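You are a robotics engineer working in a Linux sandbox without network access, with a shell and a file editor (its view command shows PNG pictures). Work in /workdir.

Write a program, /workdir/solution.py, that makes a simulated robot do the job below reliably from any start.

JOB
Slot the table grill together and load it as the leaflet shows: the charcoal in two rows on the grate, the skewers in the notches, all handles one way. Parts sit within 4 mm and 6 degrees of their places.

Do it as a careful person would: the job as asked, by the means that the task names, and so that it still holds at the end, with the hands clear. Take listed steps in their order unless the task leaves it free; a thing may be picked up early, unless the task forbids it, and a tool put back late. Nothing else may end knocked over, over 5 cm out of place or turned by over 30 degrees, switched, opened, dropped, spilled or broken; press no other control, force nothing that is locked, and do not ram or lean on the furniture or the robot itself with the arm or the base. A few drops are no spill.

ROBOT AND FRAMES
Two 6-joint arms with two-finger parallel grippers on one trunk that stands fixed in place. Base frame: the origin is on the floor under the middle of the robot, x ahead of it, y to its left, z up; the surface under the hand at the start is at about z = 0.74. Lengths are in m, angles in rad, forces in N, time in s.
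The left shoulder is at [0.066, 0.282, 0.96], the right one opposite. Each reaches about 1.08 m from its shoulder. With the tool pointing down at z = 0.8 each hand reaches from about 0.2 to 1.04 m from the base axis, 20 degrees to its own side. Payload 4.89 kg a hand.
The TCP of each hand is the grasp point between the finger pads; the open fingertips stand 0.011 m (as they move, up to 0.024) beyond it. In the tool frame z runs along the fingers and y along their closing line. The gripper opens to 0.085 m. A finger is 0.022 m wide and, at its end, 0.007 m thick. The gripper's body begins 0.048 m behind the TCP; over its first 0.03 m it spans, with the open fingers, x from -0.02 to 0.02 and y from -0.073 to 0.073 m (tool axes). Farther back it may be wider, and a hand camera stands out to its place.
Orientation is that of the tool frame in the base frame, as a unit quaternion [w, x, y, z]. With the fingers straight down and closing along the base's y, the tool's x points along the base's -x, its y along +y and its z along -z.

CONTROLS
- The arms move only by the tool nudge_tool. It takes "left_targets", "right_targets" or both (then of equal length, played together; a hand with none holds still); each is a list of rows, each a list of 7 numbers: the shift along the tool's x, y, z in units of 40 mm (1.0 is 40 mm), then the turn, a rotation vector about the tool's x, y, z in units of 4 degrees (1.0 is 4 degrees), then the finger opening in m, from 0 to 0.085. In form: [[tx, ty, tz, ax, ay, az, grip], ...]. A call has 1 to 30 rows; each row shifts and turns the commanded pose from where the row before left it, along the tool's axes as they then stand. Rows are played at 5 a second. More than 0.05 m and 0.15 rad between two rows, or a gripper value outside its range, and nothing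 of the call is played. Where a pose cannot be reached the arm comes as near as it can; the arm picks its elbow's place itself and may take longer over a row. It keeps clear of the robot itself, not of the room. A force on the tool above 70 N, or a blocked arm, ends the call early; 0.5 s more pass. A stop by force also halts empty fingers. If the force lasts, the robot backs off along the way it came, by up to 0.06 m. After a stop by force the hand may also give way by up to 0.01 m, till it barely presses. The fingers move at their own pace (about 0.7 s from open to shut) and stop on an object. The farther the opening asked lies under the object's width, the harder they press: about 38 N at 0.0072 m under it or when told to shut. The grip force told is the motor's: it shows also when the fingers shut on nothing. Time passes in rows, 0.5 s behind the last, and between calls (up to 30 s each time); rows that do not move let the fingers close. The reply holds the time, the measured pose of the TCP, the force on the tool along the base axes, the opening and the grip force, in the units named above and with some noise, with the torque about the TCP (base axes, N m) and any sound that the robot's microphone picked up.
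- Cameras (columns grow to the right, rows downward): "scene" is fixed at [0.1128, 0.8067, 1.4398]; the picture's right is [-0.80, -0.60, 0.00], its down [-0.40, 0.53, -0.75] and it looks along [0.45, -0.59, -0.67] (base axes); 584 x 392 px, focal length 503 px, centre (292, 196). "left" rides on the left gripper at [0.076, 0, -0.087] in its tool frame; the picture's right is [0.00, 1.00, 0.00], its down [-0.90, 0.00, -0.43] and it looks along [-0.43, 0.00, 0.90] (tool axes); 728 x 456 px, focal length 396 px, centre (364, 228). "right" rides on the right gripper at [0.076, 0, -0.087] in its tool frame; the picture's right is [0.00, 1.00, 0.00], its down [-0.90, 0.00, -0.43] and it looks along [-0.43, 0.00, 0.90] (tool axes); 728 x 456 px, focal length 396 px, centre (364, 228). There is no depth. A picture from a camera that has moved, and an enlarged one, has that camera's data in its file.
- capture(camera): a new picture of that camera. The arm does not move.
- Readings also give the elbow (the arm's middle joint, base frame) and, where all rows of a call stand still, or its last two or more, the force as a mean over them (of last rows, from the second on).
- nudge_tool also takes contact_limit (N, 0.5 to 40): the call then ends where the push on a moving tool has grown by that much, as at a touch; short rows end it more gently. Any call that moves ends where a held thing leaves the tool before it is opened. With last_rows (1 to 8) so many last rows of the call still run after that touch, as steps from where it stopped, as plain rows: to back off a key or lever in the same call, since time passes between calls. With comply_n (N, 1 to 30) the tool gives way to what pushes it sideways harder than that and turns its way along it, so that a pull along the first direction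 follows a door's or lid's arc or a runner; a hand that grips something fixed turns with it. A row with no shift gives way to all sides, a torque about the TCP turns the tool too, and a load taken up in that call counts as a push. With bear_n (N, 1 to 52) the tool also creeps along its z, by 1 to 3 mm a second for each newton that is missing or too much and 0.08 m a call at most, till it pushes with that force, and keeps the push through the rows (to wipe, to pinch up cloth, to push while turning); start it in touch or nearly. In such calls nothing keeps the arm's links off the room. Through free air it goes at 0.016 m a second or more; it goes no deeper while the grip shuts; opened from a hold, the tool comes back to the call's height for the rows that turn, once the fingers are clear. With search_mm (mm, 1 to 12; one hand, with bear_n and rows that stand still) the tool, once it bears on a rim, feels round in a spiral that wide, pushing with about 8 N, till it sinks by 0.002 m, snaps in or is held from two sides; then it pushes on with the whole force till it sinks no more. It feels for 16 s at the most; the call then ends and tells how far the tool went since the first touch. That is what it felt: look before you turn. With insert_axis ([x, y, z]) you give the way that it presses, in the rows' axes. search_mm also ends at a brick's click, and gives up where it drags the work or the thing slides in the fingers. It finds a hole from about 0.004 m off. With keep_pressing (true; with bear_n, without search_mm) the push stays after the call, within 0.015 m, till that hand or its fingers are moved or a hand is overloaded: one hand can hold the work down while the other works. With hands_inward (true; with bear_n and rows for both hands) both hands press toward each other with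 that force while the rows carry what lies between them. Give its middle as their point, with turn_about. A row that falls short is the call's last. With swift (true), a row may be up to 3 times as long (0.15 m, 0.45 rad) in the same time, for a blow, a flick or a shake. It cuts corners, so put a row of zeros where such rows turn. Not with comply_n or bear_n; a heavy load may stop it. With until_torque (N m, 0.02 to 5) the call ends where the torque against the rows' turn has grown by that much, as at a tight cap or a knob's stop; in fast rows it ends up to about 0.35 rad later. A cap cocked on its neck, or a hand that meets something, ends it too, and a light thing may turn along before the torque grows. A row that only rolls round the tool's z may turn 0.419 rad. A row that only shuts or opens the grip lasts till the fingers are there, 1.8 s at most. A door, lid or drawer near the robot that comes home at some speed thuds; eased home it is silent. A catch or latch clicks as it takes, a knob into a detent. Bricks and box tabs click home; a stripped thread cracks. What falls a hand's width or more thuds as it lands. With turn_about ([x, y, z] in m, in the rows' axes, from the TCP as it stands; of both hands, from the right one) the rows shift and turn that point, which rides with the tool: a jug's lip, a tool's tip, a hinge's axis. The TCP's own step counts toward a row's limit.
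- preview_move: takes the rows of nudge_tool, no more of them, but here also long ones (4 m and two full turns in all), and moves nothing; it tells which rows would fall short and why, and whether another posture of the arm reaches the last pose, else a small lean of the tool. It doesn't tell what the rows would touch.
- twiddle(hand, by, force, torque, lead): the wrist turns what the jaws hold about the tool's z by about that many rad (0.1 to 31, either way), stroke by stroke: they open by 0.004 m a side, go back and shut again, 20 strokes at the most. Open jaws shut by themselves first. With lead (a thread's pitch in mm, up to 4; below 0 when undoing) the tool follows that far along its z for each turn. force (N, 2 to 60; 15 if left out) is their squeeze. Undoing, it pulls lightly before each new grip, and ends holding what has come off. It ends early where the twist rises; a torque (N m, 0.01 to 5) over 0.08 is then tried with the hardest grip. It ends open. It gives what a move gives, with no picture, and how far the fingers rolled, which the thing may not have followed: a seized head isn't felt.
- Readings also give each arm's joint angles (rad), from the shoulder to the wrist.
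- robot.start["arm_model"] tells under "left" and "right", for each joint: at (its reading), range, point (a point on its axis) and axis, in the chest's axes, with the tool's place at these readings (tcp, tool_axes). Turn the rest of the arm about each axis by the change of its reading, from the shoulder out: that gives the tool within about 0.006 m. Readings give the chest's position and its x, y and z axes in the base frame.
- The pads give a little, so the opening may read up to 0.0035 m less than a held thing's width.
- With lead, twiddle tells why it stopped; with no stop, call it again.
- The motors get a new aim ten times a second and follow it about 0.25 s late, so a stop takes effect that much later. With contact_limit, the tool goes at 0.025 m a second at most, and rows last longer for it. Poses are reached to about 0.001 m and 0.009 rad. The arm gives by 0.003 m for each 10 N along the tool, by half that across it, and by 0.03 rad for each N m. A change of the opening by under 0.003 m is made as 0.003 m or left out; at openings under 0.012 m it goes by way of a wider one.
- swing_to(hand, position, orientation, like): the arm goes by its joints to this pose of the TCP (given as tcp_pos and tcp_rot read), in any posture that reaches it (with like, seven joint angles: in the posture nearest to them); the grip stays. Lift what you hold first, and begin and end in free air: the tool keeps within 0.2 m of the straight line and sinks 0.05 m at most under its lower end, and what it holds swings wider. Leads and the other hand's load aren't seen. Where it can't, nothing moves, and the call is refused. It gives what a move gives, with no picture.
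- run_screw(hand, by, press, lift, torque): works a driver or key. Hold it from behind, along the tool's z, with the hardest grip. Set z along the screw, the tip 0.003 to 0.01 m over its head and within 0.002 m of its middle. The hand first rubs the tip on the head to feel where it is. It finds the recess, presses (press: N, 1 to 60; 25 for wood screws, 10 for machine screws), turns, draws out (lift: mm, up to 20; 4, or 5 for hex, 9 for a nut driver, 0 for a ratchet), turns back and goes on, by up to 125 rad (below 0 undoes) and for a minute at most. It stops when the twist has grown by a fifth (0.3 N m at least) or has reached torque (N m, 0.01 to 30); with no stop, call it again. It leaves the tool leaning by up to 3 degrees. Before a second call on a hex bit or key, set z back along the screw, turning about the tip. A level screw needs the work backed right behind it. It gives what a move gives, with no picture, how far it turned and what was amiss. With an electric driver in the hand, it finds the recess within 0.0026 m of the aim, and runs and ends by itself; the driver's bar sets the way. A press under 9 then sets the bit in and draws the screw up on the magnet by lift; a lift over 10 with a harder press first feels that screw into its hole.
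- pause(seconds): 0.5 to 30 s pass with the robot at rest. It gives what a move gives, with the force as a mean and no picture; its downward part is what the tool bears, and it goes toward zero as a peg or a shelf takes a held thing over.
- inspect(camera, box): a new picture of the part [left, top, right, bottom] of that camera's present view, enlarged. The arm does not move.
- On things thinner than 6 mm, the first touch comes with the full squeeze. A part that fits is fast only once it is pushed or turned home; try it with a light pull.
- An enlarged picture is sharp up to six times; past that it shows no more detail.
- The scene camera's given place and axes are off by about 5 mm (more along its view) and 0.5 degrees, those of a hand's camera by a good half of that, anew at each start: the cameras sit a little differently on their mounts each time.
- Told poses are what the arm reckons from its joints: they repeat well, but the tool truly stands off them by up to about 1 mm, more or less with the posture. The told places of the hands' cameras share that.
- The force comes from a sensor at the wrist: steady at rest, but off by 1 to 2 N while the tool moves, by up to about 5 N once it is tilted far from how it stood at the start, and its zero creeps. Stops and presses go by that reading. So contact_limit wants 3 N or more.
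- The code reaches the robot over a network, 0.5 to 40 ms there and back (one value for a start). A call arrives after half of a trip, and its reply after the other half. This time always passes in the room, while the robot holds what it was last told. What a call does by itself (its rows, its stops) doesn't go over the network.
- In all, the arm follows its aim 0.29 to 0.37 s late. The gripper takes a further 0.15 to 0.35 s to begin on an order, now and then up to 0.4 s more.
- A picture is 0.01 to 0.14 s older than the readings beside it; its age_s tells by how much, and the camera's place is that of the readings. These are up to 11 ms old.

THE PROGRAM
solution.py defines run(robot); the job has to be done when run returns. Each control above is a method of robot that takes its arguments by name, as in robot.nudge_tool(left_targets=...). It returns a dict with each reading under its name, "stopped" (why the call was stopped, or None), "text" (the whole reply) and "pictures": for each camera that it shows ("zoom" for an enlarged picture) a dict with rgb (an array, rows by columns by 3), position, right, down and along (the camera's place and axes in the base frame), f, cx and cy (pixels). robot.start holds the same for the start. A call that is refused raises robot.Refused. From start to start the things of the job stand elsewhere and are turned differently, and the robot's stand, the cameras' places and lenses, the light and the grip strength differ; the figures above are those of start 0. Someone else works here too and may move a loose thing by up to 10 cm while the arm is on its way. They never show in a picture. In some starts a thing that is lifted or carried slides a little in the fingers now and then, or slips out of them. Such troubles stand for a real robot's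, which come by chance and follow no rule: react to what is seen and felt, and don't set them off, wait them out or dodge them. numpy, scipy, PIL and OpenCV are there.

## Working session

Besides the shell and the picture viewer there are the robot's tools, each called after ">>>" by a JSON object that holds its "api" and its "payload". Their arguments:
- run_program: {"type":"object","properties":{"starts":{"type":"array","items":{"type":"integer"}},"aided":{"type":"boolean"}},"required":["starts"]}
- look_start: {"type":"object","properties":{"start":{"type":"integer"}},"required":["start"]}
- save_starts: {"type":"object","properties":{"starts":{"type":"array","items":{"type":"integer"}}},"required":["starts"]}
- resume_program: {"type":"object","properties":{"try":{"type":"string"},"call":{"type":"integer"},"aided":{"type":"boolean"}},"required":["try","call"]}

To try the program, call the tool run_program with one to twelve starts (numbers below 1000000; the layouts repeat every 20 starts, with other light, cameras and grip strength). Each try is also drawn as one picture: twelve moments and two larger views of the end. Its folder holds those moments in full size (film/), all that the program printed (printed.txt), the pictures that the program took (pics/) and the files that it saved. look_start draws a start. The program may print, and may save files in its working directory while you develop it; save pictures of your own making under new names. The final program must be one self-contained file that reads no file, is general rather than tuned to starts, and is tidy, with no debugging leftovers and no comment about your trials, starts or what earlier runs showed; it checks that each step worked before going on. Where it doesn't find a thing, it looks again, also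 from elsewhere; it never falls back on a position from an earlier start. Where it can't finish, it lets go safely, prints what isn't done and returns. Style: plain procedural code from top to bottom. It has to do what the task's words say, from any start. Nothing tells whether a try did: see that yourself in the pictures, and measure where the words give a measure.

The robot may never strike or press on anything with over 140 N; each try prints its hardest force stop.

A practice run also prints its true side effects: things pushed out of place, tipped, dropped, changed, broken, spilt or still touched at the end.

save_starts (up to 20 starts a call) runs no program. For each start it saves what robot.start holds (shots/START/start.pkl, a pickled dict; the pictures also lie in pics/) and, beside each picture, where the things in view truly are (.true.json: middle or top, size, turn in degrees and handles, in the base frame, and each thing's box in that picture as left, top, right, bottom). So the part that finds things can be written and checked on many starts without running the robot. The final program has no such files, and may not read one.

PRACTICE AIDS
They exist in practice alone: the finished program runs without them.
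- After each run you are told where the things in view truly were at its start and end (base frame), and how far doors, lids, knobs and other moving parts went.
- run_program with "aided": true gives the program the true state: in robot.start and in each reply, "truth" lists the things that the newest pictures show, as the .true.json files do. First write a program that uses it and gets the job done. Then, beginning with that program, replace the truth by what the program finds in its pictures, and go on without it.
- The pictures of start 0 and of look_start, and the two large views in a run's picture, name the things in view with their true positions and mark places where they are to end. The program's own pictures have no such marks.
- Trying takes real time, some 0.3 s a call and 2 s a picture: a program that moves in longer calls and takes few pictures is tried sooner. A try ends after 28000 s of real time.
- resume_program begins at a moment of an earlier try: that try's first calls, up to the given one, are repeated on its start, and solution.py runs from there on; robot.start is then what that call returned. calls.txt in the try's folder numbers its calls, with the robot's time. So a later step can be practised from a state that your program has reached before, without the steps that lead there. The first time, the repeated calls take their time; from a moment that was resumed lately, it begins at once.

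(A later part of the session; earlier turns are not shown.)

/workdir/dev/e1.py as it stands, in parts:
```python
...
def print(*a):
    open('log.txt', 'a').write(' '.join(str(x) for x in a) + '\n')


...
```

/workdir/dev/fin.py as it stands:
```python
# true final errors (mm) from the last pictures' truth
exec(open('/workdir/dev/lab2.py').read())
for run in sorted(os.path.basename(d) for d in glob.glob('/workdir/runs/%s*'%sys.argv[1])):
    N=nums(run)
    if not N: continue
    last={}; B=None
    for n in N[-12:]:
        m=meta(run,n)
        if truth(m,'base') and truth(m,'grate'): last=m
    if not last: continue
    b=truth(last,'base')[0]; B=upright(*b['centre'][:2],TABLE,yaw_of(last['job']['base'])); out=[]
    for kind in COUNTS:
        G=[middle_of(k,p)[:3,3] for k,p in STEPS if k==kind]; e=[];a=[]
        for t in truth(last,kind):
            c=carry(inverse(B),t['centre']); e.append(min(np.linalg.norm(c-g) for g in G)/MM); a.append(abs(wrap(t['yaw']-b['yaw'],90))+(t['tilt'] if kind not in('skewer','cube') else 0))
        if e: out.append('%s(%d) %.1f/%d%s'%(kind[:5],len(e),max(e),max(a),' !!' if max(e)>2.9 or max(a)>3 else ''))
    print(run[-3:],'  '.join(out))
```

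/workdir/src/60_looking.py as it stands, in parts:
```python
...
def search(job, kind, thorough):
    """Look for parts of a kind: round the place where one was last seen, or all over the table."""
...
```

```bash
cd /workdir && cat src/70_handling.py src/80_job.py
```

```text
# ---------------------------------------------------------------- picking and placing

# How a part is handled (mm, degrees, N). spots: where the fingertips go on it and the tool's heading, best first;
# width: between the pads; open, shut, release: the openings to come with (usual, narrow), to hold and to let go;
# hover: the height over its place at which it is clear of the grill; push: the force that ends its way down.
GRIPS = {
    "end plate": dict(spots=[(0, 0, 60, 90)], width=3, open=(22, 14), shut=0, release=22, hover=40, push=10),
    "ash pan": dict(spots=[(-41.5, y, 7, 90) for y in (0, -25, 25)],
                    width=3, open=(20, 14), shut=0, release=14, hover=25, push=5),
    "grate": dict(spots=[(0, y, 12, 90) for y in (0, -20, 20)],
                  width=72, open=(85,), shut=0, release=85, hover=30, push=6),
    "cube": dict(spots=[(0, 0, 13, 0), (0, 0, 17, 0), (0, 0, 13, 90), (-4, 0, 17, 0), (4, 0, 17, 0)],
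                 width=25, open=(40, 31), shut=0, release=28, hover=32, push=4),
    "side plate": dict(spots=[(0, 0, 50, 90)], width=3, open=(22, 14), shut=0, release=22, hover=80, push=18),
    "skewer": dict(spots=[(x, 0, -9, 0) for x in (-98, -90, -110)],
                   width=13, open=(24, 18), shut=7.5, release=22, hover=32, push=4),
}
BACK_OFF = pose((0, 0, -0.055))


def clearance(tool, opening, balls):
    """The least gap between the gripper and the balls (mm); below zero where they overlap."""
    boxes = np.vstack([gripper_shape(opening)["boxes"], CAMERA_BOX])
    points = carry(inverse(tool), balls[:, :3])[:, None]
    gaps = np.maximum(boxes[..., 0] - points, points - boxes[..., 1]).max(2).min(1) - balls[:, 3]
    return gaps.min(initial=0.1) / MM


def balls_near(bodies, point):
    balls = np.vstack([np.c_[carry(place, shape["skin"][:, :3]), shape["skin"][:, 3]] for shape, place in bodies])
    return balls[np.linalg.norm(balls[:, :2] - point[:2], axis=1) < 0.22]


def release_pose(kind, goal, hold, balls):
    """Where a part is let go so that the fingers push nothing, and by how many mm they give way for that.

    A cube is tipped onto the edge under one finger and then only rocks flat; other parts are let go a little higher.
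    """
    for lift, side in itertools.product(range(9), (1, -1)):
        edge = goal @ upright(0, 0, 0, yaw_of(hold)) @ pose((0, side * 0.0125, 0))
        raised = edge @ pose(turn=(-side * lift / 40, 0, 0)) @ inverse(edge) if kind == "cube" else pose(lift * MM * UP)
        last = shifted(raised @ goal, -MM * UP)
        if all(clearance(last @ hold, (GRIPS[kind][state] + 2) * MM, balls) > 0.5 for state in ("width", "release")):
            break
    return last, lift


def choose_hold(job, part, place):
    """The cheapest way to hold the part both where it is and where it goes: cost, hand, pose, hold, opening."""
    kind, grip, goal = part["kind"], GRIPS[part["kind"]], job["base"] @ place
    here, there = balls_near(bodies_besides(job, part), part["pose"][:3, 3]), balls_near(grill_bodies(job), goal[:3, 3])
    openings = np.array(grip["open"][-1:] if job["blocked"] else grip["open"]) * MM
    best = dict(cost=math.inf)
    for lean, (rank, (x, y, z, yaw)), flip in itertools.product((0, 12, -12, 24, -24), enumerate(grip["spots"]), (0, 180)):
        hold = (tool_down(x * MM, y * MM, (z + 0.1 * abs(lean)) * MM, (yaw + flip) * DEG, lean * DEG)
                @ pose((0, 0, -fingertip(grip["width"] * MM))))
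        drop = goal @ hold
        least = 1.5 * rank + 0.2 * abs(lean) + abs(yaw_of(drop))
        if least < best["cost"]:
            least += 1.5 * release_pose(kind, goal, hold, there)[1]
        for turn, hand in itertools.product(range(TURNS[kind]), SIDES):
            start = part["pose"] @ upright(0, 0, 0, turn * 2 * math.pi / TURNS[kind])
            grasp = start @ hold
            cost = least + abs(yaw_of(grasp)) + 4 * (hand != job["hand"])
            cost += 15 * sum(np.dot(gap_between(grasp, tried), (1 / 0.005, 1 / 0.1)) < 1 for tried in job["blocked"])
            tools = grasp, grasp @ BACK_OFF, drop, shifted(drop, (0, 0, grip["hover"] * MM))
            if cost > best["cost"] or not all(reachable(hand, tool) for tool in tools):
                continue
            for narrow, opening in enumerate(openings):
                total = cost + 3 * narrow + 3 * max(0, 2 - clearance(grasp, opening, here))
                if total < best["cost"]:
                    best = dict(cost=total, kind=kind, hand=hand, start=start, hold=hold, opening=float(opening))
    return best


def find(job, kind, place):
    """A loose part of this kind, freshly looked at; the one easiest to take goes first."""
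    def merit(lead):
        return choose_hold(job, lead, place)["cost"] + 20 * max(0, 0.8 - lead["rating"]) - 400 * lead["pose"][2, 3]

    for thorough in range(4):
        for _ in range(10):
            leads = likely_leads(job, kind)
            if not leads:
                break
            part = look_at(job, min(leads, key=merit))
            if part:
                job["last seen"][kind] = part["pose"]
                return part
        if thorough < 3:
            search(job, kind, thorough)
    return None


def holding(job):
    """Whether the fingers still stand as far apart as the held part is wide. A lost part is sought below the hand."""
    held = job["held"]
    if held:
        kind, width = held["kind"], GRIPS[held["kind"]]["width"]
        if abs(job["reading"][job["hand"] + "_width"] / MM - width) > 1.8 + 0.04 * width:
            last = tool_of(job) @ held["pose"]
            below = upright(*last[:2, 3], TABLE + LOOKS[kind]["foot"] * MM, yaw_of(last))
            job["leads"].insert(0, dict(kind=kind, pose=below, rating=1.0))
            job["last seen"][kind], job["held"] = below, None
    return bool(job["held"])


def let_go(job, opening):
    """Open the fingers and draw them straight out."""
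    set_opening(job, opening)
    job["held"] = None
    move(job, [tool_of(job) @ pose((0, 0, -0.035))], step=0.012, rest=0)


def between_pads(step):
    """What flat pads leave of a held part's step in the tool frame: it can slide along them and tip."""
    return pose(step[:3, 3] * (1, 0, 1), turn_of(step) * (0, 1, 0))


def pick(job, part, place):
    """Grip and lift the part; tells whether it is in the hand."""
    kind, grip, shape, way = part["kind"], GRIPS[part["kind"]], SHAPES[part["kind"]], choose_hold(job, part, place)
    if way["cost"] == math.inf:
        forget(job, part)
        return False
    take_hand(job, way["hand"])
    if not travel(job, way["start"] @ way["hold"] @ BACK_OFF, way["opening"]):
        job["blocked"].append(way["start"] @ way["hold"])
        return False
    picture, bodies = take_picture(job), bodies_besides(job, part)
    start, _ = match([picture] + part["pictures"], shape, way["start"], np.array(LOOKS[kind]["near"]) * (0.7, 0.7, 1.5, 1, 1, 0.7),
                     bodies, middle_of(kind, way["start"]))
    share = match([picture], shape, start, (2, 2, 1, 0, 0, 1), bodies, middle_of(kind, start))[1]
    moved = np.linalg.norm((middle_of(kind, start) - middle_of(kind, way["start"]))[:2, 3])
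    if share < 0.8 * LOOKS[kind]["trust"] or moved > 0.005:
        return False

    grasp = start @ way["hold"]
    low = shifted(grasp, (0, 0, max(0, TABLE + 0.0015 - carry(grasp, (0, 0, fingertip(0)))[2])))
    free = move(job, [low @ pose((0, 0, -0.036))], step=0.01, rest=0, contact_limit=5)
    if not (free and move(job, [low], step=0.004, contact_limit=5)):
        if gap_between(tool_of(job), low)[0] > 0.004:
            job["blocked"].append(grasp)
            move(job, [tool_of(job) @ BACK_OFF], step=0.015)
            return False
        move(job, [tool_of(job) @ pose((0, 0, -0.001))])
    set_opening(job, grip["shut"] * MM)
    forget(job, part)
    taken = between_pads(inverse(tool_of(job)) @ grasp) @ inverse(way["hold"])
    job["held"] = dict(kind=kind, grasp=tool_of(job), opening=way["opening"], taken=taken, pose=taken)
    if holding(job):
        top = leaned_in(job["hand"], shifted(low, (0, 0, CRUISE - low[2, 3])))
        if move(job, [shifted(low, (0, 0, 0.04))], step=0.015, rest=0) and holding(job):
            move(job, [top], step=0.025, rest=2)
    if not holding(job):
        let_go(job, way["opening"])
    return bool(job["held"])


def measure_hold(job, picture):
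    """Renew the held part's pose in the hand; gives how far it has tipped since it was taken."""
    held, tool = job["held"], tool_of(job)
    kind, shape, pads = held["kind"], SHAPES[held["kind"]], tool @ pose((0, 0, 0.012))
    place, share = match([picture], shape, tool @ held["pose"], (1.5, 2.5, 1.5, 0.3, 1, 0.6), pivot=pads)
    if "plate" not in kind:
        place = tool @ held["pose"]
    share += 0.06
    for tip in (0, 15, 30, 45, 60, 75) if kind == "skewer" else (0,):
        guess = pads @ pose((0, 0, 0.003), (0, tip * DEG * np.sign(held["taken"][1, 1]), 0)) @ inverse(pads) @ tool @ held["taken"]
        spread = (6 if "plate" in kind else 1.5, 2.5, 7, 0.3, 0 if kind == "cube" else 9, 0.6)
        other, rating = match([picture], shape, guess, spread, pivot=pads)
        if rating > share:
            place, share = other, rating
    if share > 0.5:
        held["pose"] = between_pads(inverse(tool) @ place @ inverse(held["taken"])) @ held["taken"]
    return gap_between(held["pose"], held["taken"])[1]


def lay_back(job):
    """Set the held part down where it came from. A drooping skewer is swung down about its point."""
    held = job["held"]
    droop = gap_between(held["pose"], held["taken"])[1] if held["kind"] == "skewer" else 0.0
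    ahead = (held["grasp"] @ held["taken"])[:3, 0]

    def swung(share, height=0.0):
        swing = 0.176 * (ahead * (1 - math.cos(share * droop)) + UP * math.sin(share * droop))
        return shifted(held["grasp"], swing + share * height * UP)

    if travel(job, leaned_in(job["hand"], swung(1, 0.04))) and holding(job):
        move(job, [swung(1)], step=0.004, contact_limit=6)
        if droop > 10 * DEG:
            early = (tool_of(job) - swung(1))[2, 3] + 0.002
            move(job, [swung(share, early) for share in np.linspace(1, 0, 8)], step=0.004, contact_limit=6)
    let_go(job, held["opening"])
    job["leads"] = best_apart(job["leads"] + [dict(kind=held["kind"], pose=held["grasp"] @ held["taken"], rating=1.0)])


def ways_down(job, goal):
    """Stretches of the held part's way to its goal: its poses, the step and the force that ends the stretch."""
    kind, grip = job["held"]["kind"], GRIPS[job["held"]["kind"]]
    push = grip["push"]
    if kind != "end plate":
        last, _ = release_pose(kind, goal, inverse(job["held"]["pose"]), balls_near(grill_bodies(job), goal[:3, 3]))
        return [([shifted(last, height * MM * UP) for height in (grip["hover"] - 7, 10)], 0.005, push), ([last], 0.002, push)]

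    # The channel is barely longer than the plate: one corner goes in first, finds its end block, and the other follows.
    def tipped(y, z, angle):
        return goal @ pose((0, y * MM, z * MM), (angle * DEG, 0, 0)) @ pose((0, 0.065, 0))

    return [([tipped(-61.5, 24, 6)], 0.015, None), ([tipped(-61.5, 7.5, 6)], 0.003, push),
            ([tipped(-66.2, 7.5, 6), tipped(-66.7, 7, 0)], 0.002, 2 * push), ([tipped(-66.2, -1, 0)], 0.002, push)]


def put(job, place):
    """Lower the held part into its place and let go. What does not go in is laid back."""
    held = job["held"]
    kind, grip = held["kind"], GRIPS[held["kind"]]
    if kind == "skewer" and measure_hold(job, take_picture(job)) > 30 * DEG:
        lay_back(job)
        return
    # An end plate is measured just short of the grill, where it stands out against the table.
    hover = pose((-0.045 * (kind == "end plate"), 0, grip["hover"] * MM))
    for _ in range(3):
        ready = job["base"] @ hover @ place @ inverse(held["pose"])
        if not (travel(job, leaned_in(job["hand"], ready)) and holding(job)):
            break
        picture = take_picture(job)
        if measure_hold(job, picture) > 35 * DEG:
            break
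        if kind != "skewer":
            track_base(job, [picture], [(SHAPES[kind], tool_of(job) @ held["pose"])], 0.005 * (kind in ("ash pan", "grate")))
        if gap_between(job["base"] @ hover @ place @ inverse(held["pose"]), ready)[0] > 0.012:
            continue
        goal = job["base"] @ place
        for poses, step, push in ways_down(job, goal):
            limit = dict(contact_limit=push) if push else {}
            if not move(job, [stage @ inverse(held["pose"]) for stage in poses], step=step, rest=0, **limit):
                break
        if not holding(job) or (tool_of(job) @ held["pose"])[2, 3] - goal[2, 3] < 0.010:
            let_go(job, grip["release"] * MM)
            return
        move(job, [shifted(tool_of(job), (0, 0, ready[2, 3] - tool_of(job)[2, 3]))], step=0.01)
    if holding(job):
        lay_back(job)


# ---------------------------------------------------------------- the job

# The leaflet's steps: each part and its place on the base (x away from the robot, y along the grill).
STEPS = [(kind, upright(x * MM, y * MM, z * MM, yaw * DEG)) for kind, x, y, z, yaw in (
    [("end plate", 0, y, 10, -90) for y in (-112, 112)]
    + [("ash pan", 0, 0, 10, 0), ("grate", 0, 0, 14, 0)]
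    + [("cube", x, y, 36, 0) for x in (18, -18) for y in (-64.3, 64.3, -21.5, 21.5)]
    + [("side plate", x, 0, 30, 0) for x in (50, -50)]
    + [("skewer", 0, y, 95, 0) for y in (90, 54, 18, -18, -54, -90)])]


def steps_left(job):
    return [number for number in range(len(STEPS)) if number not in job["placed"]]


def sight_on_grill(job, pictures, kind, place):
    """The part that the pictures show at or near a place on the grill, if any."""
    best, bar = None, LOOKS[kind]["trust"]
    for scale in (0.3, 1, 2.5):
        part = sight(job, pictures, kind, job["base"] @ place, np.array(LOOKS[kind]["placed"]) * scale)
        if part["rating"] > bar:
            best, bar = part, part["rating"] + 0.08
        if bar > LOOKS[kind]["trust"] + 0.2:
            break
    return best


def check_step(job, number, allowed):
    """Look at the grill from two sides and note whether the step is done. A part that sits wrongly becomes a lead.

    Cubes and skewers lie loose, so those placed before are checked again, and a lost one is sought among them.
    """
    kind, place = STEPS[number]
    x, y, z = middle_of(kind, place)[:3, 3]
    pictures = [look_from(job, job["base"] @ tool_down(x - 0.02, y / 2 + aside * SIDES[job["hand"]], max(z + 0.18, 0.22)),
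                          carry(job["base"], (x, y, z))) for aside in (-0.05, 0.05)]
    track_base(job, pictures, [(SHAPES[kind], job["base"] @ place)])
    job["leads"] = [lead for lead in job["leads"] if not over_grill(job, lead["pose"][:3, 3])]
    others = [other for other, step in enumerate(STEPS) if step[0] == kind in ("cube", "skewer") and other != number]
    for other in [number] + others:
        due = job["placed"].pop(other, None) or other == number
        if due or number not in job["placed"]:
            part = sight_on_grill(job, pictures[::-1], *STEPS[other])
            if part and due and misfit(kind, part["pose"], job["base"] @ STEPS[other][1]) < max(allowed, other != number):
                job["placed"][other] = STEPS[other]
            elif part:
                job["leads"] = best_apart([dict(part, rating=1.0)] + job["leads"])


def do_step(job, number):
    """Bring a part to its place, with fresh tries where it slips or sits wrongly."""
    kind, place = STEPS[number]
    job["blocked"], allowed = [], 0.8
    for _ in range(10):
        part = find(job, kind, place)
        if part:
            if not pick(job, part, place):
                continue
            put(job, place)
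        check_step(job, number, allowed)
        if number in job["placed"]:
            return
        if not (part or likely_leads(job, kind)):
            raise RuntimeError(f"no loose {kind} is to be seen")
        allowed += 0.1
    raise RuntimeError(f"the {kind} does not get into its place")


def build_grill(job):
    park(job)
    pictures = find_base(job)
    for hand in ("right", "left"):
        if not (calibrate(job, hand) or calibrate(job, hand)):
            raise RuntimeError(f"the {hand} camera does not make out the base")
    note_survey(job, pictures, COUNTS)
    for _ in range(len(STEPS) + 10):
        do_step(job, steps_left(job)[0])
        if not steps_left(job):
            return
    raise RuntimeError("the parts do not stay in their places")


def run(robot):
    job = {"robot": robot, "reading": robot.start, "hand": "left", "opening": dict.fromkeys(SIDES, WIDE),
           "mount": dict.fromkeys(SIDES, np.eye(4)), "base": None, "rack": None, "leads": [], "last seen": {},
           "placed": {}, "blocked": [], "held": None}
    try:
        build_grill(job)
    except (RuntimeError, robot.Refused) as trouble:
        print(f"Stopped: {trouble}. Not done:", ", ".join(STEPS[number][0] for number in steps_left(job)))
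    try:
        if holding(job):
            lay_back(job)
        park(job)
    except (RuntimeError, robot.Refused) as trouble:
        print(f"The hand is not parked: {trouble}")
```

```bash
cd /workdir && ls runs | tail -15; python dev/fin.py 019 | cut -c1-260 | head -40; cat tmp/cub.py; python tmp/cub.py 019 | head -40
```

```text
018_start212
018_start213
018_start216
018_start218
018_start219
019_start221
019_start223
019_start226
019_start229
019_start231
019_start234
019_start235
019_start237
019_start240
019_start245
221 end p(2) 0.5/0  ash p(1) 0.0/0  grate(1) 0.0/0  cube(8) 1.7/7 !!  side (2) 0.6/0  skewe(1) 0.8/0
223 end p(2) 1.0/0  ash p(1) 0.0/1  grate(1) 0.0/0  cube(8) 1.7/1  side (2) 1.3/0  skewe(1) 0.6/1
226 end p(2) 0.8/0  ash p(1) 0.0/0  grate(1) 1.0/0  cube(8) 1.6/1  side (2) 0.6/0  skewe(1) 0.5/0
229 end p(2) 1.6/0  ash p(1) 0.0/0  grate(1) 2.2/1  cube(8) 51.3/1 !!  side (2) 309.2/2 !!  skewe(1) 137.1/3 !!
231 end p(2) 1.3/0  ash p(1) 0.0/1  grate(1) 1.4/1  cube(8) 184.9/26 !!  side (2) 322.5/1 !!  skewe(1) 120.9/1 !!
234 end p(2) 1.2/0  ash p(1) 1.0/0  grate(1) 1.0/1  cube(8) 2.1/2  side (2) 1.2/1  skewe(1) 2.2/0
235 end p(2) 1.1/0  ash p(1) 0.0/0  grate(1) 1.0/0  cube(8) 78.5/39 !!  side (2) 319.5/3 !!  skewe(1) 126.3/3 !!
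237 end p(2) 0.7/0  ash p(1) 1.0/1  grate(1) 1.0/0  cube(8) 1.7/2  side (2) 0.5/1  skewe(1) 0.4/1
240 end p(2) 0.7/0  ash p(1) 1.0/0  grate(1) 0.0/0  cube(8) 2.0/1  side (2) 0.7/0  skewe(1) 1.4/1
245 end p(2) 0.7/0  ash p(1) 1.4/0  grate(1) 1.0/0  cube(8) 1.6/1  side (2) 1.5/0  skewe(1) 1.3/0
exec(open('/workdir/dev/lab2.py').read())
A=[]
for run in sorted(os.path.basename(d) for d in glob.glob('/workdir/runs/%s*'%sys.argv[1])):
    N=nums(run); last={}
    for n in N[-12:]:
        m=meta(run,n)
        if truth(m,'base') and truth(m,'grate'): last=m
    if not last: continue
    b=truth(last,'base')[0]; B=upright(*b['centre'][:2],TABLE,yaw_of(last['job']['base']))
    G=np.array([(x,y,48) for x in (18,-18) for y in (-64.5,64.5,-21.5,21.5)])
    row=np.full((8,3),np.nan)
    for t in truth(last,'cube'):
        c=carry(inverse(B),t['centre'])/MM; k=np.linalg.norm(G-c,axis=1).argmin(); row[k]=(*(c-G[k])[:2],wrap(t['yaw']-b['yaw'],90))
    A.append(row); print(run[-3:],' '.join('(%4.1f %4.1f %2.0f)'%tuple(r) for r in row))
A=np.array(A); print('mean',np.nanmean(A,0).round(1).tolist()); print('sd',np.nanstd(A,(0,1)))
221 ( 0.3  0.1 -1) (-0.2  0.2  0) ( 0.8 -0.9  0) (-0.8  1.1  0) ( 0.2  1.8  0) ( 0.7 -0.1  7) ( 0.7  0.9 -1) ( 0.2 -0.1  0)
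223 ( 0.7  0.7 -1) ( 0.5  0.2 -1) (-0.7 -0.0  0) (-1.0  1.2  0) ( 0.7  1.7 -1) ( 0.3 -0.8  0) ( 0.2  0.9  0) ( 0.8  1.0 -1)
226 (-0.4 -0.6  0) ( 0.4 -0.6  1) ( 0.9  0.4  0) (-0.9  0.4  0) ( 0.6  1.6  0) (-0.6  0.6  1) (-0.1  0.6  0) ( 1.1  0.6  0)
229 ( 0.0  0.0  0) ( 1.0 -0.9  0) (-0.3  0.0  0) (-0.7  0.0  0) (-0.0 -0.1  0) ( 0.1 -2.0  0) ( 0.7 -0.0  1) ( nan  nan nan)
231 (-0.7 -0.7 -1) (-0.3 -0.7 -1) (-0.2 -0.7 -1) ( 0.2  0.3  0) (-0.7  1.7 -1) (-0.3 -1.3 -1) (-1.2 -0.3 -1) ( nan  nan nan)
234 ( 0.3 -0.6 -1) (-0.4 -1.4  0) (-0.2 -0.5  0) (-1.7  0.6  1) (-1.6  1.5  0) (-1.4 -0.3  2) (-1.3 -0.4  0) ( 0.2  0.5  1)
235 (-0.9  0.3  0) (-0.0 -1.6  1) ( 0.0  0.4  0) ( 0.0 -0.6  0) ( 0.0  1.6  0) (-0.1 -1.3  0) ( 0.0 -0.4  1) ( nan  nan nan)
237 ( 0.4 -0.3  1) (-0.4 -0.2  2) ( 0.1 -0.2  1) ( 0.9  0.8  1) ( 0.5  1.1  0) ( 1.5 -0.8  0) ( 0.1  0.2  1) ( 0.9  0.2  0)
240 (-0.1  0.5  0) (-0.8 -0.3  0) (-1.0  1.6  0) ( 0.1  0.6  0) (-0.1  1.3 -1) (-0.8  0.5  0) (-0.0  1.4  0) ( 0.1  1.4  0)
245 (-0.6 -0.2  0) ( 0.6 -0.2  1) (-0.9 -1.2  0) (-0.1 -0.2  0) (-0.6  0.2  0) ( 0.5 -0.8  1) ( 0.1  0.2 -1) ( 0.9  0.2  0)
mean [[-0.1, -0.1, -0.3], [0.0, -0.5, 0.3], [-0.2, -0.1, 0.0], [-0.4, 0.4, 0.2], [-0.1, 1.3, -0.3], [-0.0, -0.6, 1.0], [-0.1, 0.3, 0.0], [0.6, 0.6, 0.0]]
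sd [0.7 0.8 1. ]
```

```bash
cd /workdir && cat dev/trace.py dev/lab2.py
```

```text
# ================================================================ DEV TRACE (not part of the final program)
import pickle, time, traceback
np.set_printoptions(precision=1, suppress=True, linewidth=200)
_S = dict(n=0, truth=[], job=None, t0=time.process_time())
_NAMES = {'base': 'grill base', 'end plate': 'green end plate', 'ash pan': 'ash pan', 'grate': 'fire grate', 'cube': 'charcoal cube', 'side plate': 'notched side plate', 'skewer': 'beef skewer'}
def _log(*a):
    j = _S['job']; open('log.txt', 'a').write('%4.0f p%03d ' % (j['reading']['clock'] if j else 0, _S['n']) + ' '.join(str(x) for x in a) + '\n')
def _p(X): return '[%.0f %.0f %.1f y%.1f t%.1f]' % (*X[:3, 3] / MM, yaw_of(X) / DEG, math.acos(min(1, abs(X[2, 2]))) / DEG)
def _err(kind, X):
    c = middle_of(kind, X)[:3, 3]; T = [t for t in _S['truth'] if t['name'] == _NAMES[kind]]
    if not T: return ''
    t = min(T, key=lambda t: np.linalg.norm(c - t['centre']))
    if np.linalg.norm(c - t['centre']) > 0.02: return 'err ?'
    return 'err %s ty%.1f tt%d' % ((c - t['centre']) / MM, wrap(yaw_of(X) / DEG - t['yaw'], 90), t['tilt'])
class _Robot:
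    def __init__(s, r): s.r = r; s.start = r.start; s.Refused = r.Refused
    def capture(s, **k):
        x = s.r.capture(**k); _S['truth'] = x.get('truth', []); _S['n'] += 1; return x
    def inspect(s, **k):
        x = s.r.inspect(**k); _S['truth'] = x.get('truth', []); _S['n'] += 1; return x
    def nudge_tool(s, **k):
        x = s.r.nudge_tool(**k); h = 'left' if 'left_targets' in k else 'right'
        extra = [l for l in x['text'].split('\n') if not l.startswith(('left', 'right', 'clock', 'chest', 'stopped'))]
        if x['stopped']: _log('      stop:', x['stopped'][11:60], np.array(x[h + '_tcp_pos']) / MM, np.array(x[h + '_force']), 'lim', k.get('contact_limit'))
        if extra: _log('      TEXT', str(extra)[:200])
        return x
def _wrap(name, after):
    f = globals()[name]
    def g(*a, **k):
        r = f(*a, **k)
        try: after(r, *a, **k)
        except Exception: _log('traceerr', traceback.format_exc()[-200:])
        return r
    globals()[name] = g
def _pic(p, job):
    _S['job'] = job
    cv2.imwrite('p%03d.jpg' % _S['n'], p['rgb'][:, :, ::-1], [cv2.IMWRITE_JPEG_QUALITY, 97, cv2.IMWRITE_JPEG_SAMPLING_FACTOR, cv2.IMWRITE_JPEG_SAMPLING_FACTOR_444])
    st = {k: ([{a: b for a, b in l.items() if a != 'pictures'} for l in v] if k == 'leads' else v) for k, v in job.items() if k != 'robot'}
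    st['reading'] = {k: v for k, v in job['reading'].items() if k not in ('pictures', 'text', 'truth', 'arm_model')}
    pickle.dump(dict({k: v for k, v in p.items() if k != 'rgb'}, truth=_S['truth'], job=st, by=[f.name for f in traceback.extract_stack() if f.name not in ('g', '_pic')][-4:]), open('p%03d.pkl' % _S['n'], 'wb'))
_wrap('take_picture', _pic)
_wrap('calibrate', lambda r, job, hand: _log('calibrate', hand, r, job['mount'][hand][:3, 3] / MM, _p(job['base']), _err('base', job['base'])))
_wrap('note_survey', lambda r, job, p, kinds: _log('leads', {k: [round(float(l['rating']), 2) for l in job['leads'] if l['kind'] == k] for k in kinds}))
_wrap('look_at', lambda r, job, lead: _log('  look', job['hand'], lead['kind'], *(('%.2f' % r['rating'], _p(r['pose']), _err(r['kind'], r['pose'])) if r else ('MISSING', _p(lead['pose'])))))
_wrap('search', lambda r, job, kind, th: _log('  SEARCH', kind, th, [(_p(l['pose']), round(float(l['rating']), 2)) for l in job['leads'] if l['kind'] == kind]))
_wrap('travel', lambda r, job, goal, *a: r or _log('    TRAVEL FAILED', _p(goal), _p(tool_of(job))))
_wrap('lay_back', lambda r, job: _log('  LAID BACK'))
_ch = choose_hold
def choose_hold(*a): _S['way'] = w = _ch(*a); return w
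def _pick(r, job, part, place):
    w = _S['way']; h = job['held']
    _log('  pick', 'ok' if r else 'FAILED', job['hand'], 'cost %.1f' % w['cost'], _p(w['start'] @ w['hold']), 'hold', _p(w['hold']), 'open %.0f' % (w['opening'] / MM), 'w %.1f' % (job['reading'][job['hand'] + '_width'] / MM), _err(part['kind'], h['grasp'] @ h['pose']) if h else '')
_wrap('pick', _pick)
def _mh(r, job, p):
    h = job['held']; d = h['pose'] @ inverse(h['taken']); d = pose((0, 0, -0.012)) @ d @ pose((0, 0, 0.012))
    _log('    hold', d[:3, 3] / MM, turn_of(d) / DEG, _err(h['kind'], tool_of(job) @ h['pose']))
_wrap('measure_hold', _mh)
_tb = track_base
def track_base(job, *a):
    b = job['base']; _tb(job, *a); d = inverse(b) @ job['base']
    if (job['base'] is b and not a[2:] == (0.005,)) or np.linalg.norm(d[:3, 3]) > 0.001: _log('    base', 'NOT SEEN' if job['base'] is b else _p(d), _err('base', job['base']))
_lg = let_go
def let_go(job, o):
    h = job['held']
    if h: _log('    release at', _p(inverse(job['base']) @ tool_of(job) @ h['pose']), np.array(job['reading'][job['hand'] + '_force']))
    _lg(job, o)
_sg = sight_on_grill
def sight_on_grill(job, pictures, kind, place):
    r = _sg(job, pictures, kind, place); _S['m'].append((r, kind, place)); return r
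_cs = check_step
def check_step(job, number, allowed):
    _S['m'] = []; before = set(job['placed']); _cs(job, number, allowed)
    for k, (r, kind, place) in enumerate(_S['m']):
        n = next(i for i, s in enumerate(STEPS) if s[1] is place); ok = n in job['placed']
        if k and (ok or (not r and n not in before)): continue
        tag = ('seated' if ok else 'NOT SEATED') if not k else 'AUDIT %d' % n
        if not r: _log(tag, kind, 'nothing there'); continue
        X = r['pose']; d = inverse(job['base']) @ middle_of(kind, X)
        _log(tag, kind, '%.2f' % r['rating'], (d - middle_of(kind, place))[:3, 3] / MM, turn_of(d @ inverse(place)) / DEG, _err(kind, X))
_ho = holding
def holding(job):
    h = job['held']; r = _ho(job)
    if h and not r: _log('  LOST', h['kind'], _p(tool_of(job) @ h['pose']), 'from', _p(h['grasp'] @ h['taken']), 'w %.1f' % (job['reading'][job['hand'] + '_width'] / MM))
    return r
_run = run
def run(robot):
    try: _run(_Robot(robot))
    except Exception: _log('CRASH', traceback.format_exc()); print(traceback.format_exc()[-600:])
    import resource; _log('END cpu %.0f mem %.0f' % (time.process_time() - _S['t0'], resource.getrusage(0).ru_maxrss / 1000))
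# offline lab for traced runs
import glob,pickle,sys,os,time
for _f in sorted(glob.glob('/workdir/src/*.py')): exec(compile(open(_f).read(),_f,'exec'))
np.set_printoptions(precision=1,suppress=True,linewidth=200)
NAMES={'base':'grill base','end plate':'green end plate','ash pan':'ash pan','grate':'fire grate','cube':'charcoal cube','side plate':'notched side plate','skewer':'beef skewer'}
def P(run,n):
    d=run if '/' in run else '/workdir/runs/'+run
    p=pickle.load(open('%s/p%03d.pkl'%(d,n),'rb')); p['rgb']=np.ascontiguousarray(cv2.imread('%s/p%03d.jpg'%(d,n))[:,:,::-1]); p['n']=n; return p
def nums(run): return sorted(int(os.path.basename(f)[1:4]) for f in glob.glob('/workdir/runs/%s/p[0-9][0-9][0-9].pkl'%run))
def meta(run,n): return pickle.load(open('/workdir/runs/%s/p%03d.pkl'%(run,n),'rb'))
def draw(p,items=(),im=None,bodies=(),gamma=0.7,r=14):
    im=(255*(p['rgb']/255.)**gamma).astype(np.uint8) if im is None else im
    for shape,place in items:
        s=visible_edges(p,shape,place,list(bodies)+[p['gripper']])
        if not len(s['points']): continue
        uv=project(p,carry(place,s['points'])); off,st=nearest_edges(p,uv,s['normals'],2,s['contour']&shape['dark'])
        for q,o,w in zip(uv,off,st): cv2.circle(im,tuple(np.round(q*16).astype(int)),r,(0,255,0) if w*math.exp(-o*o/2)>0.4 else (255,0,0),-1,cv2.LINE_AA,4)
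    return im
def crop(p,im,point,half=80,scale=2):
    u,v=project(p,np.asarray(point)); h=(half,half) if np.isscalar(half) else half
    return cv2.resize(cv2.getRectSubPix(im,(2*h[0],2*h[1]),(float(u),float(v))),None,fx=scale,fy=scale,interpolation=cv2.INTER_CUBIC)
def sheet(ims,cols=2,name='/workdir/tmp/v.png',scale=1,labels=None):
    ims=[cv2.resize(i,None,fx=scale,fy=scale,interpolation=cv2.INTER_AREA) if scale!=1 else i.copy() for i in ims]
    H=max(i.shape[0] for i in ims); W=max(i.shape[1] for i in ims); rows=-(-len(ims)//cols)
    out=np.zeros((rows*H,cols*W,3),np.uint8)
    for k,i in enumerate(ims):
        if labels: cv2.putText(i,str(labels[k]),(4,16),0,0.5,(255,255,0),1,cv2.LINE_AA)
        out[k//cols*H:k//cols*H+i.shape[0],k%cols*W:k%cols*W+i.shape[1]]=i
    cv2.imwrite(name,out[:,:,::-1])
def truth(p,kind): return [t for t in p['truth'] if t['name']==NAMES[kind]]
def terr(p,kind,X):
    c=middle_of(kind,X)[:3,3]; T=truth(p,kind)
    if not T: return None
    t=min(T,key=lambda t:np.linalg.norm(c-t['centre']))
    return np.r_[(c-t['centre'])/MM,wrap(yaw_of(X)/DEG-t['yaw'],90),t['tilt']] if np.linalg.norm(c-t['centre'])<0.02 else None
```

```bash
cd /workdir && cat > tmp/st.py <<'E'
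import re,glob,sys,numpy as np
np.set_printoptions(precision=2,suppress=True,linewidth=200)
D={}
for f in sorted(glob.glob('/workdir/runs/01[789]*/log.txt')):
    for l in open(f):
        m=re.search(r'(seated|NOT SEATED) ([a-z ]+) ([\d.]+) \[(.*?)\] \[(.*?)\](?: err \[(.*?)\] ty(\S+) tt(\d+))?',l)
        if m:
            d=np.array(m[4].split(),float); r=np.array(m[5].split(),float)
            D.setdefault(m[2],[]).append((m[1]=='seated',np.linalg.norm(d),np.linalg.norm(r),*(np.array(m[6].split(),float) if m[6] else [np.nan]*3),float(m[7]) if m[7] else np.nan,float(m[3])))
for k,v in D.items():
    v=np.array(v); s=v[v[:,0]==1]
    print(k,len(v),len(s),'dist',np.percentile(s[:,1],[50,90,99,100]),'ang',np.percentile(s[:,2],[50,90,99,100]),'err sd',np.nanstd(s[:,3:7],0),'max',np.nanmax(abs(s[:,3:7]),0),'rating',np.percentile(s[:,7],[0,5,50]))
    print('   not seated',v[v[:,0]==0][:,1:3].tolist())
E
python tmp/st.py; grep -h "AUDIT" runs/01[89]*/log.txt | head -20
```

```text
end plate 71 68 dist [1.08 1.91 2.86 2.88] ang [0.33 1.42 2.21 2.21] err sd [0.58 0.65 0.43 0.38] max [1.7 1.7 2.2 0.7] rating [0.69 0.74 0.82]
   not seated [[3.983716857408418, 2.209072203437452], [10.183810681665289, 5.70350769263968], [6.966347680097513, 5.5362442142665635]]
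ash pan 35 34 dist [0.98 1.65 2.27 2.41] ang [0.53 0.95 1.12 1.12] err sd [0.69 0.63 0.62 0.35] max [1.6 1.5 1.  0.9] rating [0.7  0.77 0.84]
   not seated [[19.902261178067178, 3.0512292604784714]]
grate 35 34 dist [0.92 1.35 2.28 2.65] ang [0.33 0.68 1.07 1.1 ] err sd [0.5  0.49 0.18 0.4 ] max [1.3 1.4 0.9 0.8] rating [0.56 0.58 0.67]
   not seated [[3.2802438933713454, 0.7615773105863908]]
cube 271 269 dist [0.72 1.53 2.32 2.62] ang [0.4  1.1  2.53 4.8 ] err sd [0.58 0.56 0.   0.66] max [2.  1.6 0.5 2.5] rating [0.76 0.8  0.87]
   not seated [[10.008995953640905, 3.0], [17.654744404833508, 0.8]]
side plate 62 62 dist [1.07 1.85 2.17 2.26] ang [0.24 0.45 0.64 0.73] err sd [0.55 0.52 0.21 0.37] max [1.6 1.4 0.5 1. ] rating [0.77 0.81 0.88]
   not seated []
skewer 189 186 dist [0.97 1.53 2.29 2.85] ang [0.45 0.74 0.91 1.14] err sd [0.6  0.63 0.55 0.45] max [2.2 1.6 2.1 1. ] rating [0.65 0.68 0.74]
   not seated [[3.889730067755345, 0.3], [4.588027898781785, 0.8544003745317532], [3.6565010597564442, 0.6082762530298219]]
 397 p062 AUDIT 9 cube 0.89 [7.2 4.2 0. ] [0.  0.  7.9] err [-0.6  0.3  0.5] ty0.2 tt0
 522 p079 AUDIT 11 cube 0.82 [ 0.2  6.4 -0.2] [ 0.   0.  -4.6] err [-1.   0.3  0.3] ty0.9 tt0
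 435 p064 AUDIT 7 cube 0.93 [ 5.7  7.1 -0.1] [  0.    0.  -19.3] err [0.3 0.  0.4] ty0.5 tt90
```

```bash
cd /workdir && sed -n '/p077 INJECT/,/p082/p' runs/019_start221/log.txt; echo; sed -n '/p077 INJECT/,/p130/p' runs/019_start223/log.txt | cut -c1-200
```

```text
 508 p077 INJECT cruise cube [593 51 919.7 y-2.5 t0.3]
 508 p077       TEXT ['heard: thud']
 514 p077   LOST cube [593 52 808.2 y-2.2 t0.1] from [421 80 743.9 y16.4 t0.2] w 0.0
 518 p079 seated cube 0.82 [ 0.2 -0.5 -0. ] [0.  0.  4.8] err [-0.6 -1.2  0.5] ty-2.5 tt0
 522 p080   look left cube 0.92 [474 -104 741.8 y90.5 t0.0] err [-0.3 -0.  -1.7] ty-0.5 tt0
 535 p081   pick ok left cost 0.0 [474 -104 778.8 y0.5 t0.0] hold [-0 0 37.0 y-0.0 t0.0] open 40 w 25.1 err [-0.8 -0.2  0. ] ty-0.8 tt0
 538 p082     hold [-0.  0. -0.] [ 0. -0.  0.] err [-0.2 -0.  -0.8] ty0.6 tt0

 502 p077 INJECT cruise cube [588 47 918.3 y4.4 t0.4]
 502 p077       TEXT ['heard: thud']
 508 p077   LOST cube [587 46 807.8 y4.9 t0.3] from [477 -50 742.3 y4.0 t0.0] w 0.0
 512 p079 NOT SEATED cube nothing there
 519 p080   look right cube 0.92 [438 117 741.6 y1.8 t0.0] err [-0.1  0.2  2.1] ty-0.2 tt0
 533 p081   pick ok right cost 7.6 [438 117 782.6 y1.8 t0.0] hold [-0 0 41.0 y-0.0 t0.0] open 40 w 24.8 err [0.3 0.3 0.8] ty-0.5 tt0
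 536 p082     hold [-0.  0. -0.] [ 0. -0.  0.] err [ 0.1 -0.5  0.6] ty-0.4 tt0
 540 p082     release at [-18 64 37.5 y-0.1 t5.6] [-0.7 -1.4  2. ]
 546 p084 seated cube 0.83 [ 0.5 -0.9 -0. ] [0.  0.  0.4] err [ 0.3 -0.1  0.5] ty0.1 tt0
 549 p085   look right cube 0.94 [461 61 741.8 y57.8 t0.0] err [ 0.2 -0.2 -1.7] ty0.8 tt0
 562 p086   pick ok right cost 0.6 [461 61 778.8 y-32.2 t0.0] hold [-0 0 37.0 y-0.0 t0.0] open 40 w 24.8 err [ 0.1  0.2 -1. ] ty1.0 tt0
 565 p087     hold [0. 0. 0.] [ 0. -0.  0.] err [ 0.3  0.1 -1.4] ty-0.2 tt0
 569 p087     release at [-18 -22 34.9 y-0.2 t0.1] [-0.5  0.2 -0.4]
 575 p089 seated cube 0.84 [ 0.6  0.4 -0. ] [0.  0.  0.1] err [ 0.4 -0.2  0.5] ty-0.1 tt0
 578 p090   look right cube MISSING [518 53 742.5 y5.8 t0.0]
 585 p093   SEARCH cube 0 [('[514 52 742.1 y0.9 t0.0]', 0.7)]
 588 p094   look right cube MISSING [514 52 742.1 y0.9 t0.0]
 626 p110 leads {'cube': [0.71]}
 626 p110   SEARCH cube 1 [('[518 53 742.8 y5.3 t0.0]', 0.71)]
 635 p111   look left cube 0.67 [520 54 743.9 y3.1 t0.0] err [ 0.5  0.6 -1.6] ty-0.9 tt136
 640 p112   pick FAILED left cost 3.1 [520 54 784.9 y-86.9 t0.0] hold [-0 0 41.0 y-0.0 t0.0] open 40 w 40.4 
 645 p113   look left cube 0.69 [519 53 744.9 y3.7 t0.0] err [ 0.3  0.5 -0.6] ty-0.3 tt136
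 650 p114   pick FAILED left cost 2.0 [519 53 781.9 y-86.3 t0.0] hold [-0 0 37.0 y-0.0 t0.0] open 40 w 40.4 
 654 p115   look left cube 0.69 [519 54 745.7 y4.2 t0.0] err [-0.1  0.5  0.2] ty0.2 tt136
 659 p116   pick FAILED left cost 1.6 [519 54 782.7 y-85.8 t0.0] hold [-0 0 37.0 y-0.0 t0.0] open 40 w 40.4 
 664 p117   look left cube 0.70 [519 53 746.4 y3.5 t0.0] err [-0.   0.3  0.9] ty-0.5 tt136
 669 p118   pick FAILED left cost 1.6 [519 53 783.4 y-86.5 t0.0] hold [-0 0 37.0 y-0.0 t0.0] open 40 w 40.0 
 673 p119   look left cube 0.72 [518 53 747.3 y4.1 t0.0] err [-0.6  0.5  1.8] ty0.1 tt136
 678 p120   pick FAILED left cost 1.6 [518 53 784.3 y-85.9 t0.0] hold [-0 0 37.0 y-0.0 t0.0] open 40 w 40.4 
 683 p121   look left cube 0.72 [518 54 747.9 y3.6 t0.0] err [-0.9  0.5  2.4] ty-0.4 tt136
 688 p122   pick FAILED left cost 1.6 [518 54 784.9 y-86.4 t0.0] hold [-0 0 37.0 y-0.0 t0.0] open 40 w 40.4 
 692 p123   look left cube 0.72 [518 53 748.6 y4.2 t0.0] err [-1.   0.4  3.1] ty0.2 tt136
 704 p124   pick ok left cost 1.5 [518 53 785.6 y4.2 t0.0] hold [-0 0 37.0 y-0.0 t0.0] open 40 w 25.2 err [-4.1 -0.2  3. ] ty0.1 tt136
 707 p125     hold [-0.  0.  0.] [0. 0. 0.] err [-4.   0.1  3.3] ty-0.4 tt136
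 707 p125       stop: row 6 (left hand): the force on the tool changed  [591.6   4.9 821.3] [0.3 0.2 0.6] lim 4
 709 p125     release at [-18 22 44.9 y0.6 t0.3] [0.3 0.2 0.6]
 715 p127 NOT SEATED cube 0.86 [-10.    0.3  -0.3] [0. 0. 3.] err [0.4 1.2 0.2] ty-0.4 tt180
 718 p128   look left cube 0.82 [581 4 776.2 y8.7 t0.0] err [0.2 1.5 0.7] ty0.7 tt180
 732 p129   pick ok left cost 4.5 [581 4 813.2 y-81.3 t0.0] hold [-0 0 37.0 y-0.0 t0.0] open 31 w 24.8 err [0.2 1.2 0.7] ty-0.3 tt180
 737 p130     hold [0. 0. 0.] [0. 0. 0.] err [-0.8 -0.2  0. ] ty-0.4 tt180
```

```bash
cd /workdir && ls -d runs/01[3-8]* | wc -l; grep -H "LOST" runs/01[3-8]*/log.txt | cut -c1-190; cat dev/inject.py
```

```text
45
runs/016_start152/log.txt: 321 p058   LOST cube [433 -37 744.0 y-0.1 t0.1] from [433 -37 743.6 y-0.1 t0.3] w 0.0
runs/016_start154/log.txt: 743 p130   LOST skewer [587 -577 750.3 y154.7 t0.6] from [587 -577 751.3 y154.7 t0.8] w 7.1
runs/016_start154/log.txt: 760 p132   LOST skewer [587 -579 750.6 y155.2 t0.1] from [587 -579 753.3 y155.2 t0.3] w 8.4
runs/016_start154/log.txt: 780 p134   LOST skewer [587 -577 749.8 y155.0 t0.4] from [587 -577 752.6 y155.0 t0.7] w 7.1
runs/016_start154/log.txt: 832 p142   LOST skewer [585 -579 754.4 y155.9 t0.7] from [586 -579 754.5 y155.9 t0.6] w 6.8
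runs/016_start154/log.txt: 865 p146   LOST skewer [586 -578 756.9 y156.2 t4.5] from [587 -578 760.8 y156.2 t4.4] w 7.7
runs/016_start158/log.txt: 265 p048   LOST cube [524 114 745.7 y0.7 t0.3] from [524 114 746.2 y0.7 t0.3] w 0.0
runs/017_start177/log.txt: 506 p091   LOST side plate [782 336 792.9 y180.0 t0.6] from [782 335 753.1 y180.0 t0.6] w 0.0
runs/018_start205/log.txt: 643 p109   LOST skewer [745 -204 944.2 y-2.6 t0.2] from [746 -203 758.8 y-2.6 t0.4] w 7.3
runs/018_start207/log.txt: 163 p033   LOST end plate [748 285 792.1 y-179.6 t0.4] from [748 286 751.9 y-179.6 t0.4] w 0.0
runs/018_start207/log.txt: 506 p080   LOST cube [567 -90 742.2 y25.9 t0.2] from [567 -90 742.2 y25.9 t0.2] w 0.0
runs/018_start216/log.txt: 160 p033   LOST end plate [614 285 790.8 y-179.8 t0.1] from [614 285 751.2 y-179.8 t0.1] w 0.0


# ---- DEV fault injection (tests the recovery code only)
import sys
_PLANS = [{2: 'lift', 6: 'hover', 10: 'cruise', 15: 'hover', 17: 'droop'},
          {3: 'lift', 5: 'cruise', 8: 'lift', 14: 'droop', 18: 'cruise'},
          {2: 'lift', 3: 'hover', 7: 'midway', 11: 'hover', 16: 'midway', 19: 'droop'},
          {3: 'lift', 4: 'top', 9: 'cruise', 12: 'lift', 15: 'lift', 16: 'cruise'}]
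_I = dict(plan=None)
def _inject(job, moment):
    if _I['plan'] is None: _I['plan'] = dict(_PLANS[int(job['base'][0, 3] * 1e6) % len(_PLANS)]); _log('INJECT plan', _I['plan'])
    n = steps_left(job)[0]
    if not job['held'] or _I['plan'].get(n) != moment: return
    del _I['plan'][n]; kind = job['held']['kind']; hand = job['hand']
    _log('INJECT', moment, kind, _p(tool_of(job) @ job['held']['pose']))
    w = 0.0128 if moment == 'droop' else min(0.085, (GRIPS[kind]['width'] + 6) * MM)
    rows = [[0.0] * 6 + [w]] * (1 if moment == 'droop' else 3) + [[0.0] * 6 + [job['opening'][hand]]] * 5
    job['reading'] = job['robot'].nudge_tool(**{hand + '_targets': rows})
    job['reading'] = job['robot'].nudge_tool(**{hand + '_targets': rows[-3:]})
_mv = move
def move(job, goals, *a, **k):
    r = _mv(job, goals, *a, **k)
    if job['held'] and sys._getframe(1).f_code.co_name == 'pick':
        if k.get('step') == 0.015: _inject(job, 'lift')
        if k.get('step') == 0.025: _inject(job, 'top'); _inject(job, 'droop')
    return r
_tv = travel
def travel(job, goal, *a):
    mine = job['held'] and sys._getframe(1).f_code.co_name == 'put' and _I['plan']
    what = mine and _I['plan'].get(steps_left(job)[0])
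    if what in ('cruise', 'midway'):
        here = tool_of(job); top = shifted(goal, (0, 0, CRUISE - goal[2, 3]))
        _tv(job, top if what == 'cruise' else shifted(here, (top - here)[:3, 3] * 0.4)); _inject(job, what)
    r = _tv(job, goal, *a)
    if what == 'hover': _inject(job, what)
    return r
```

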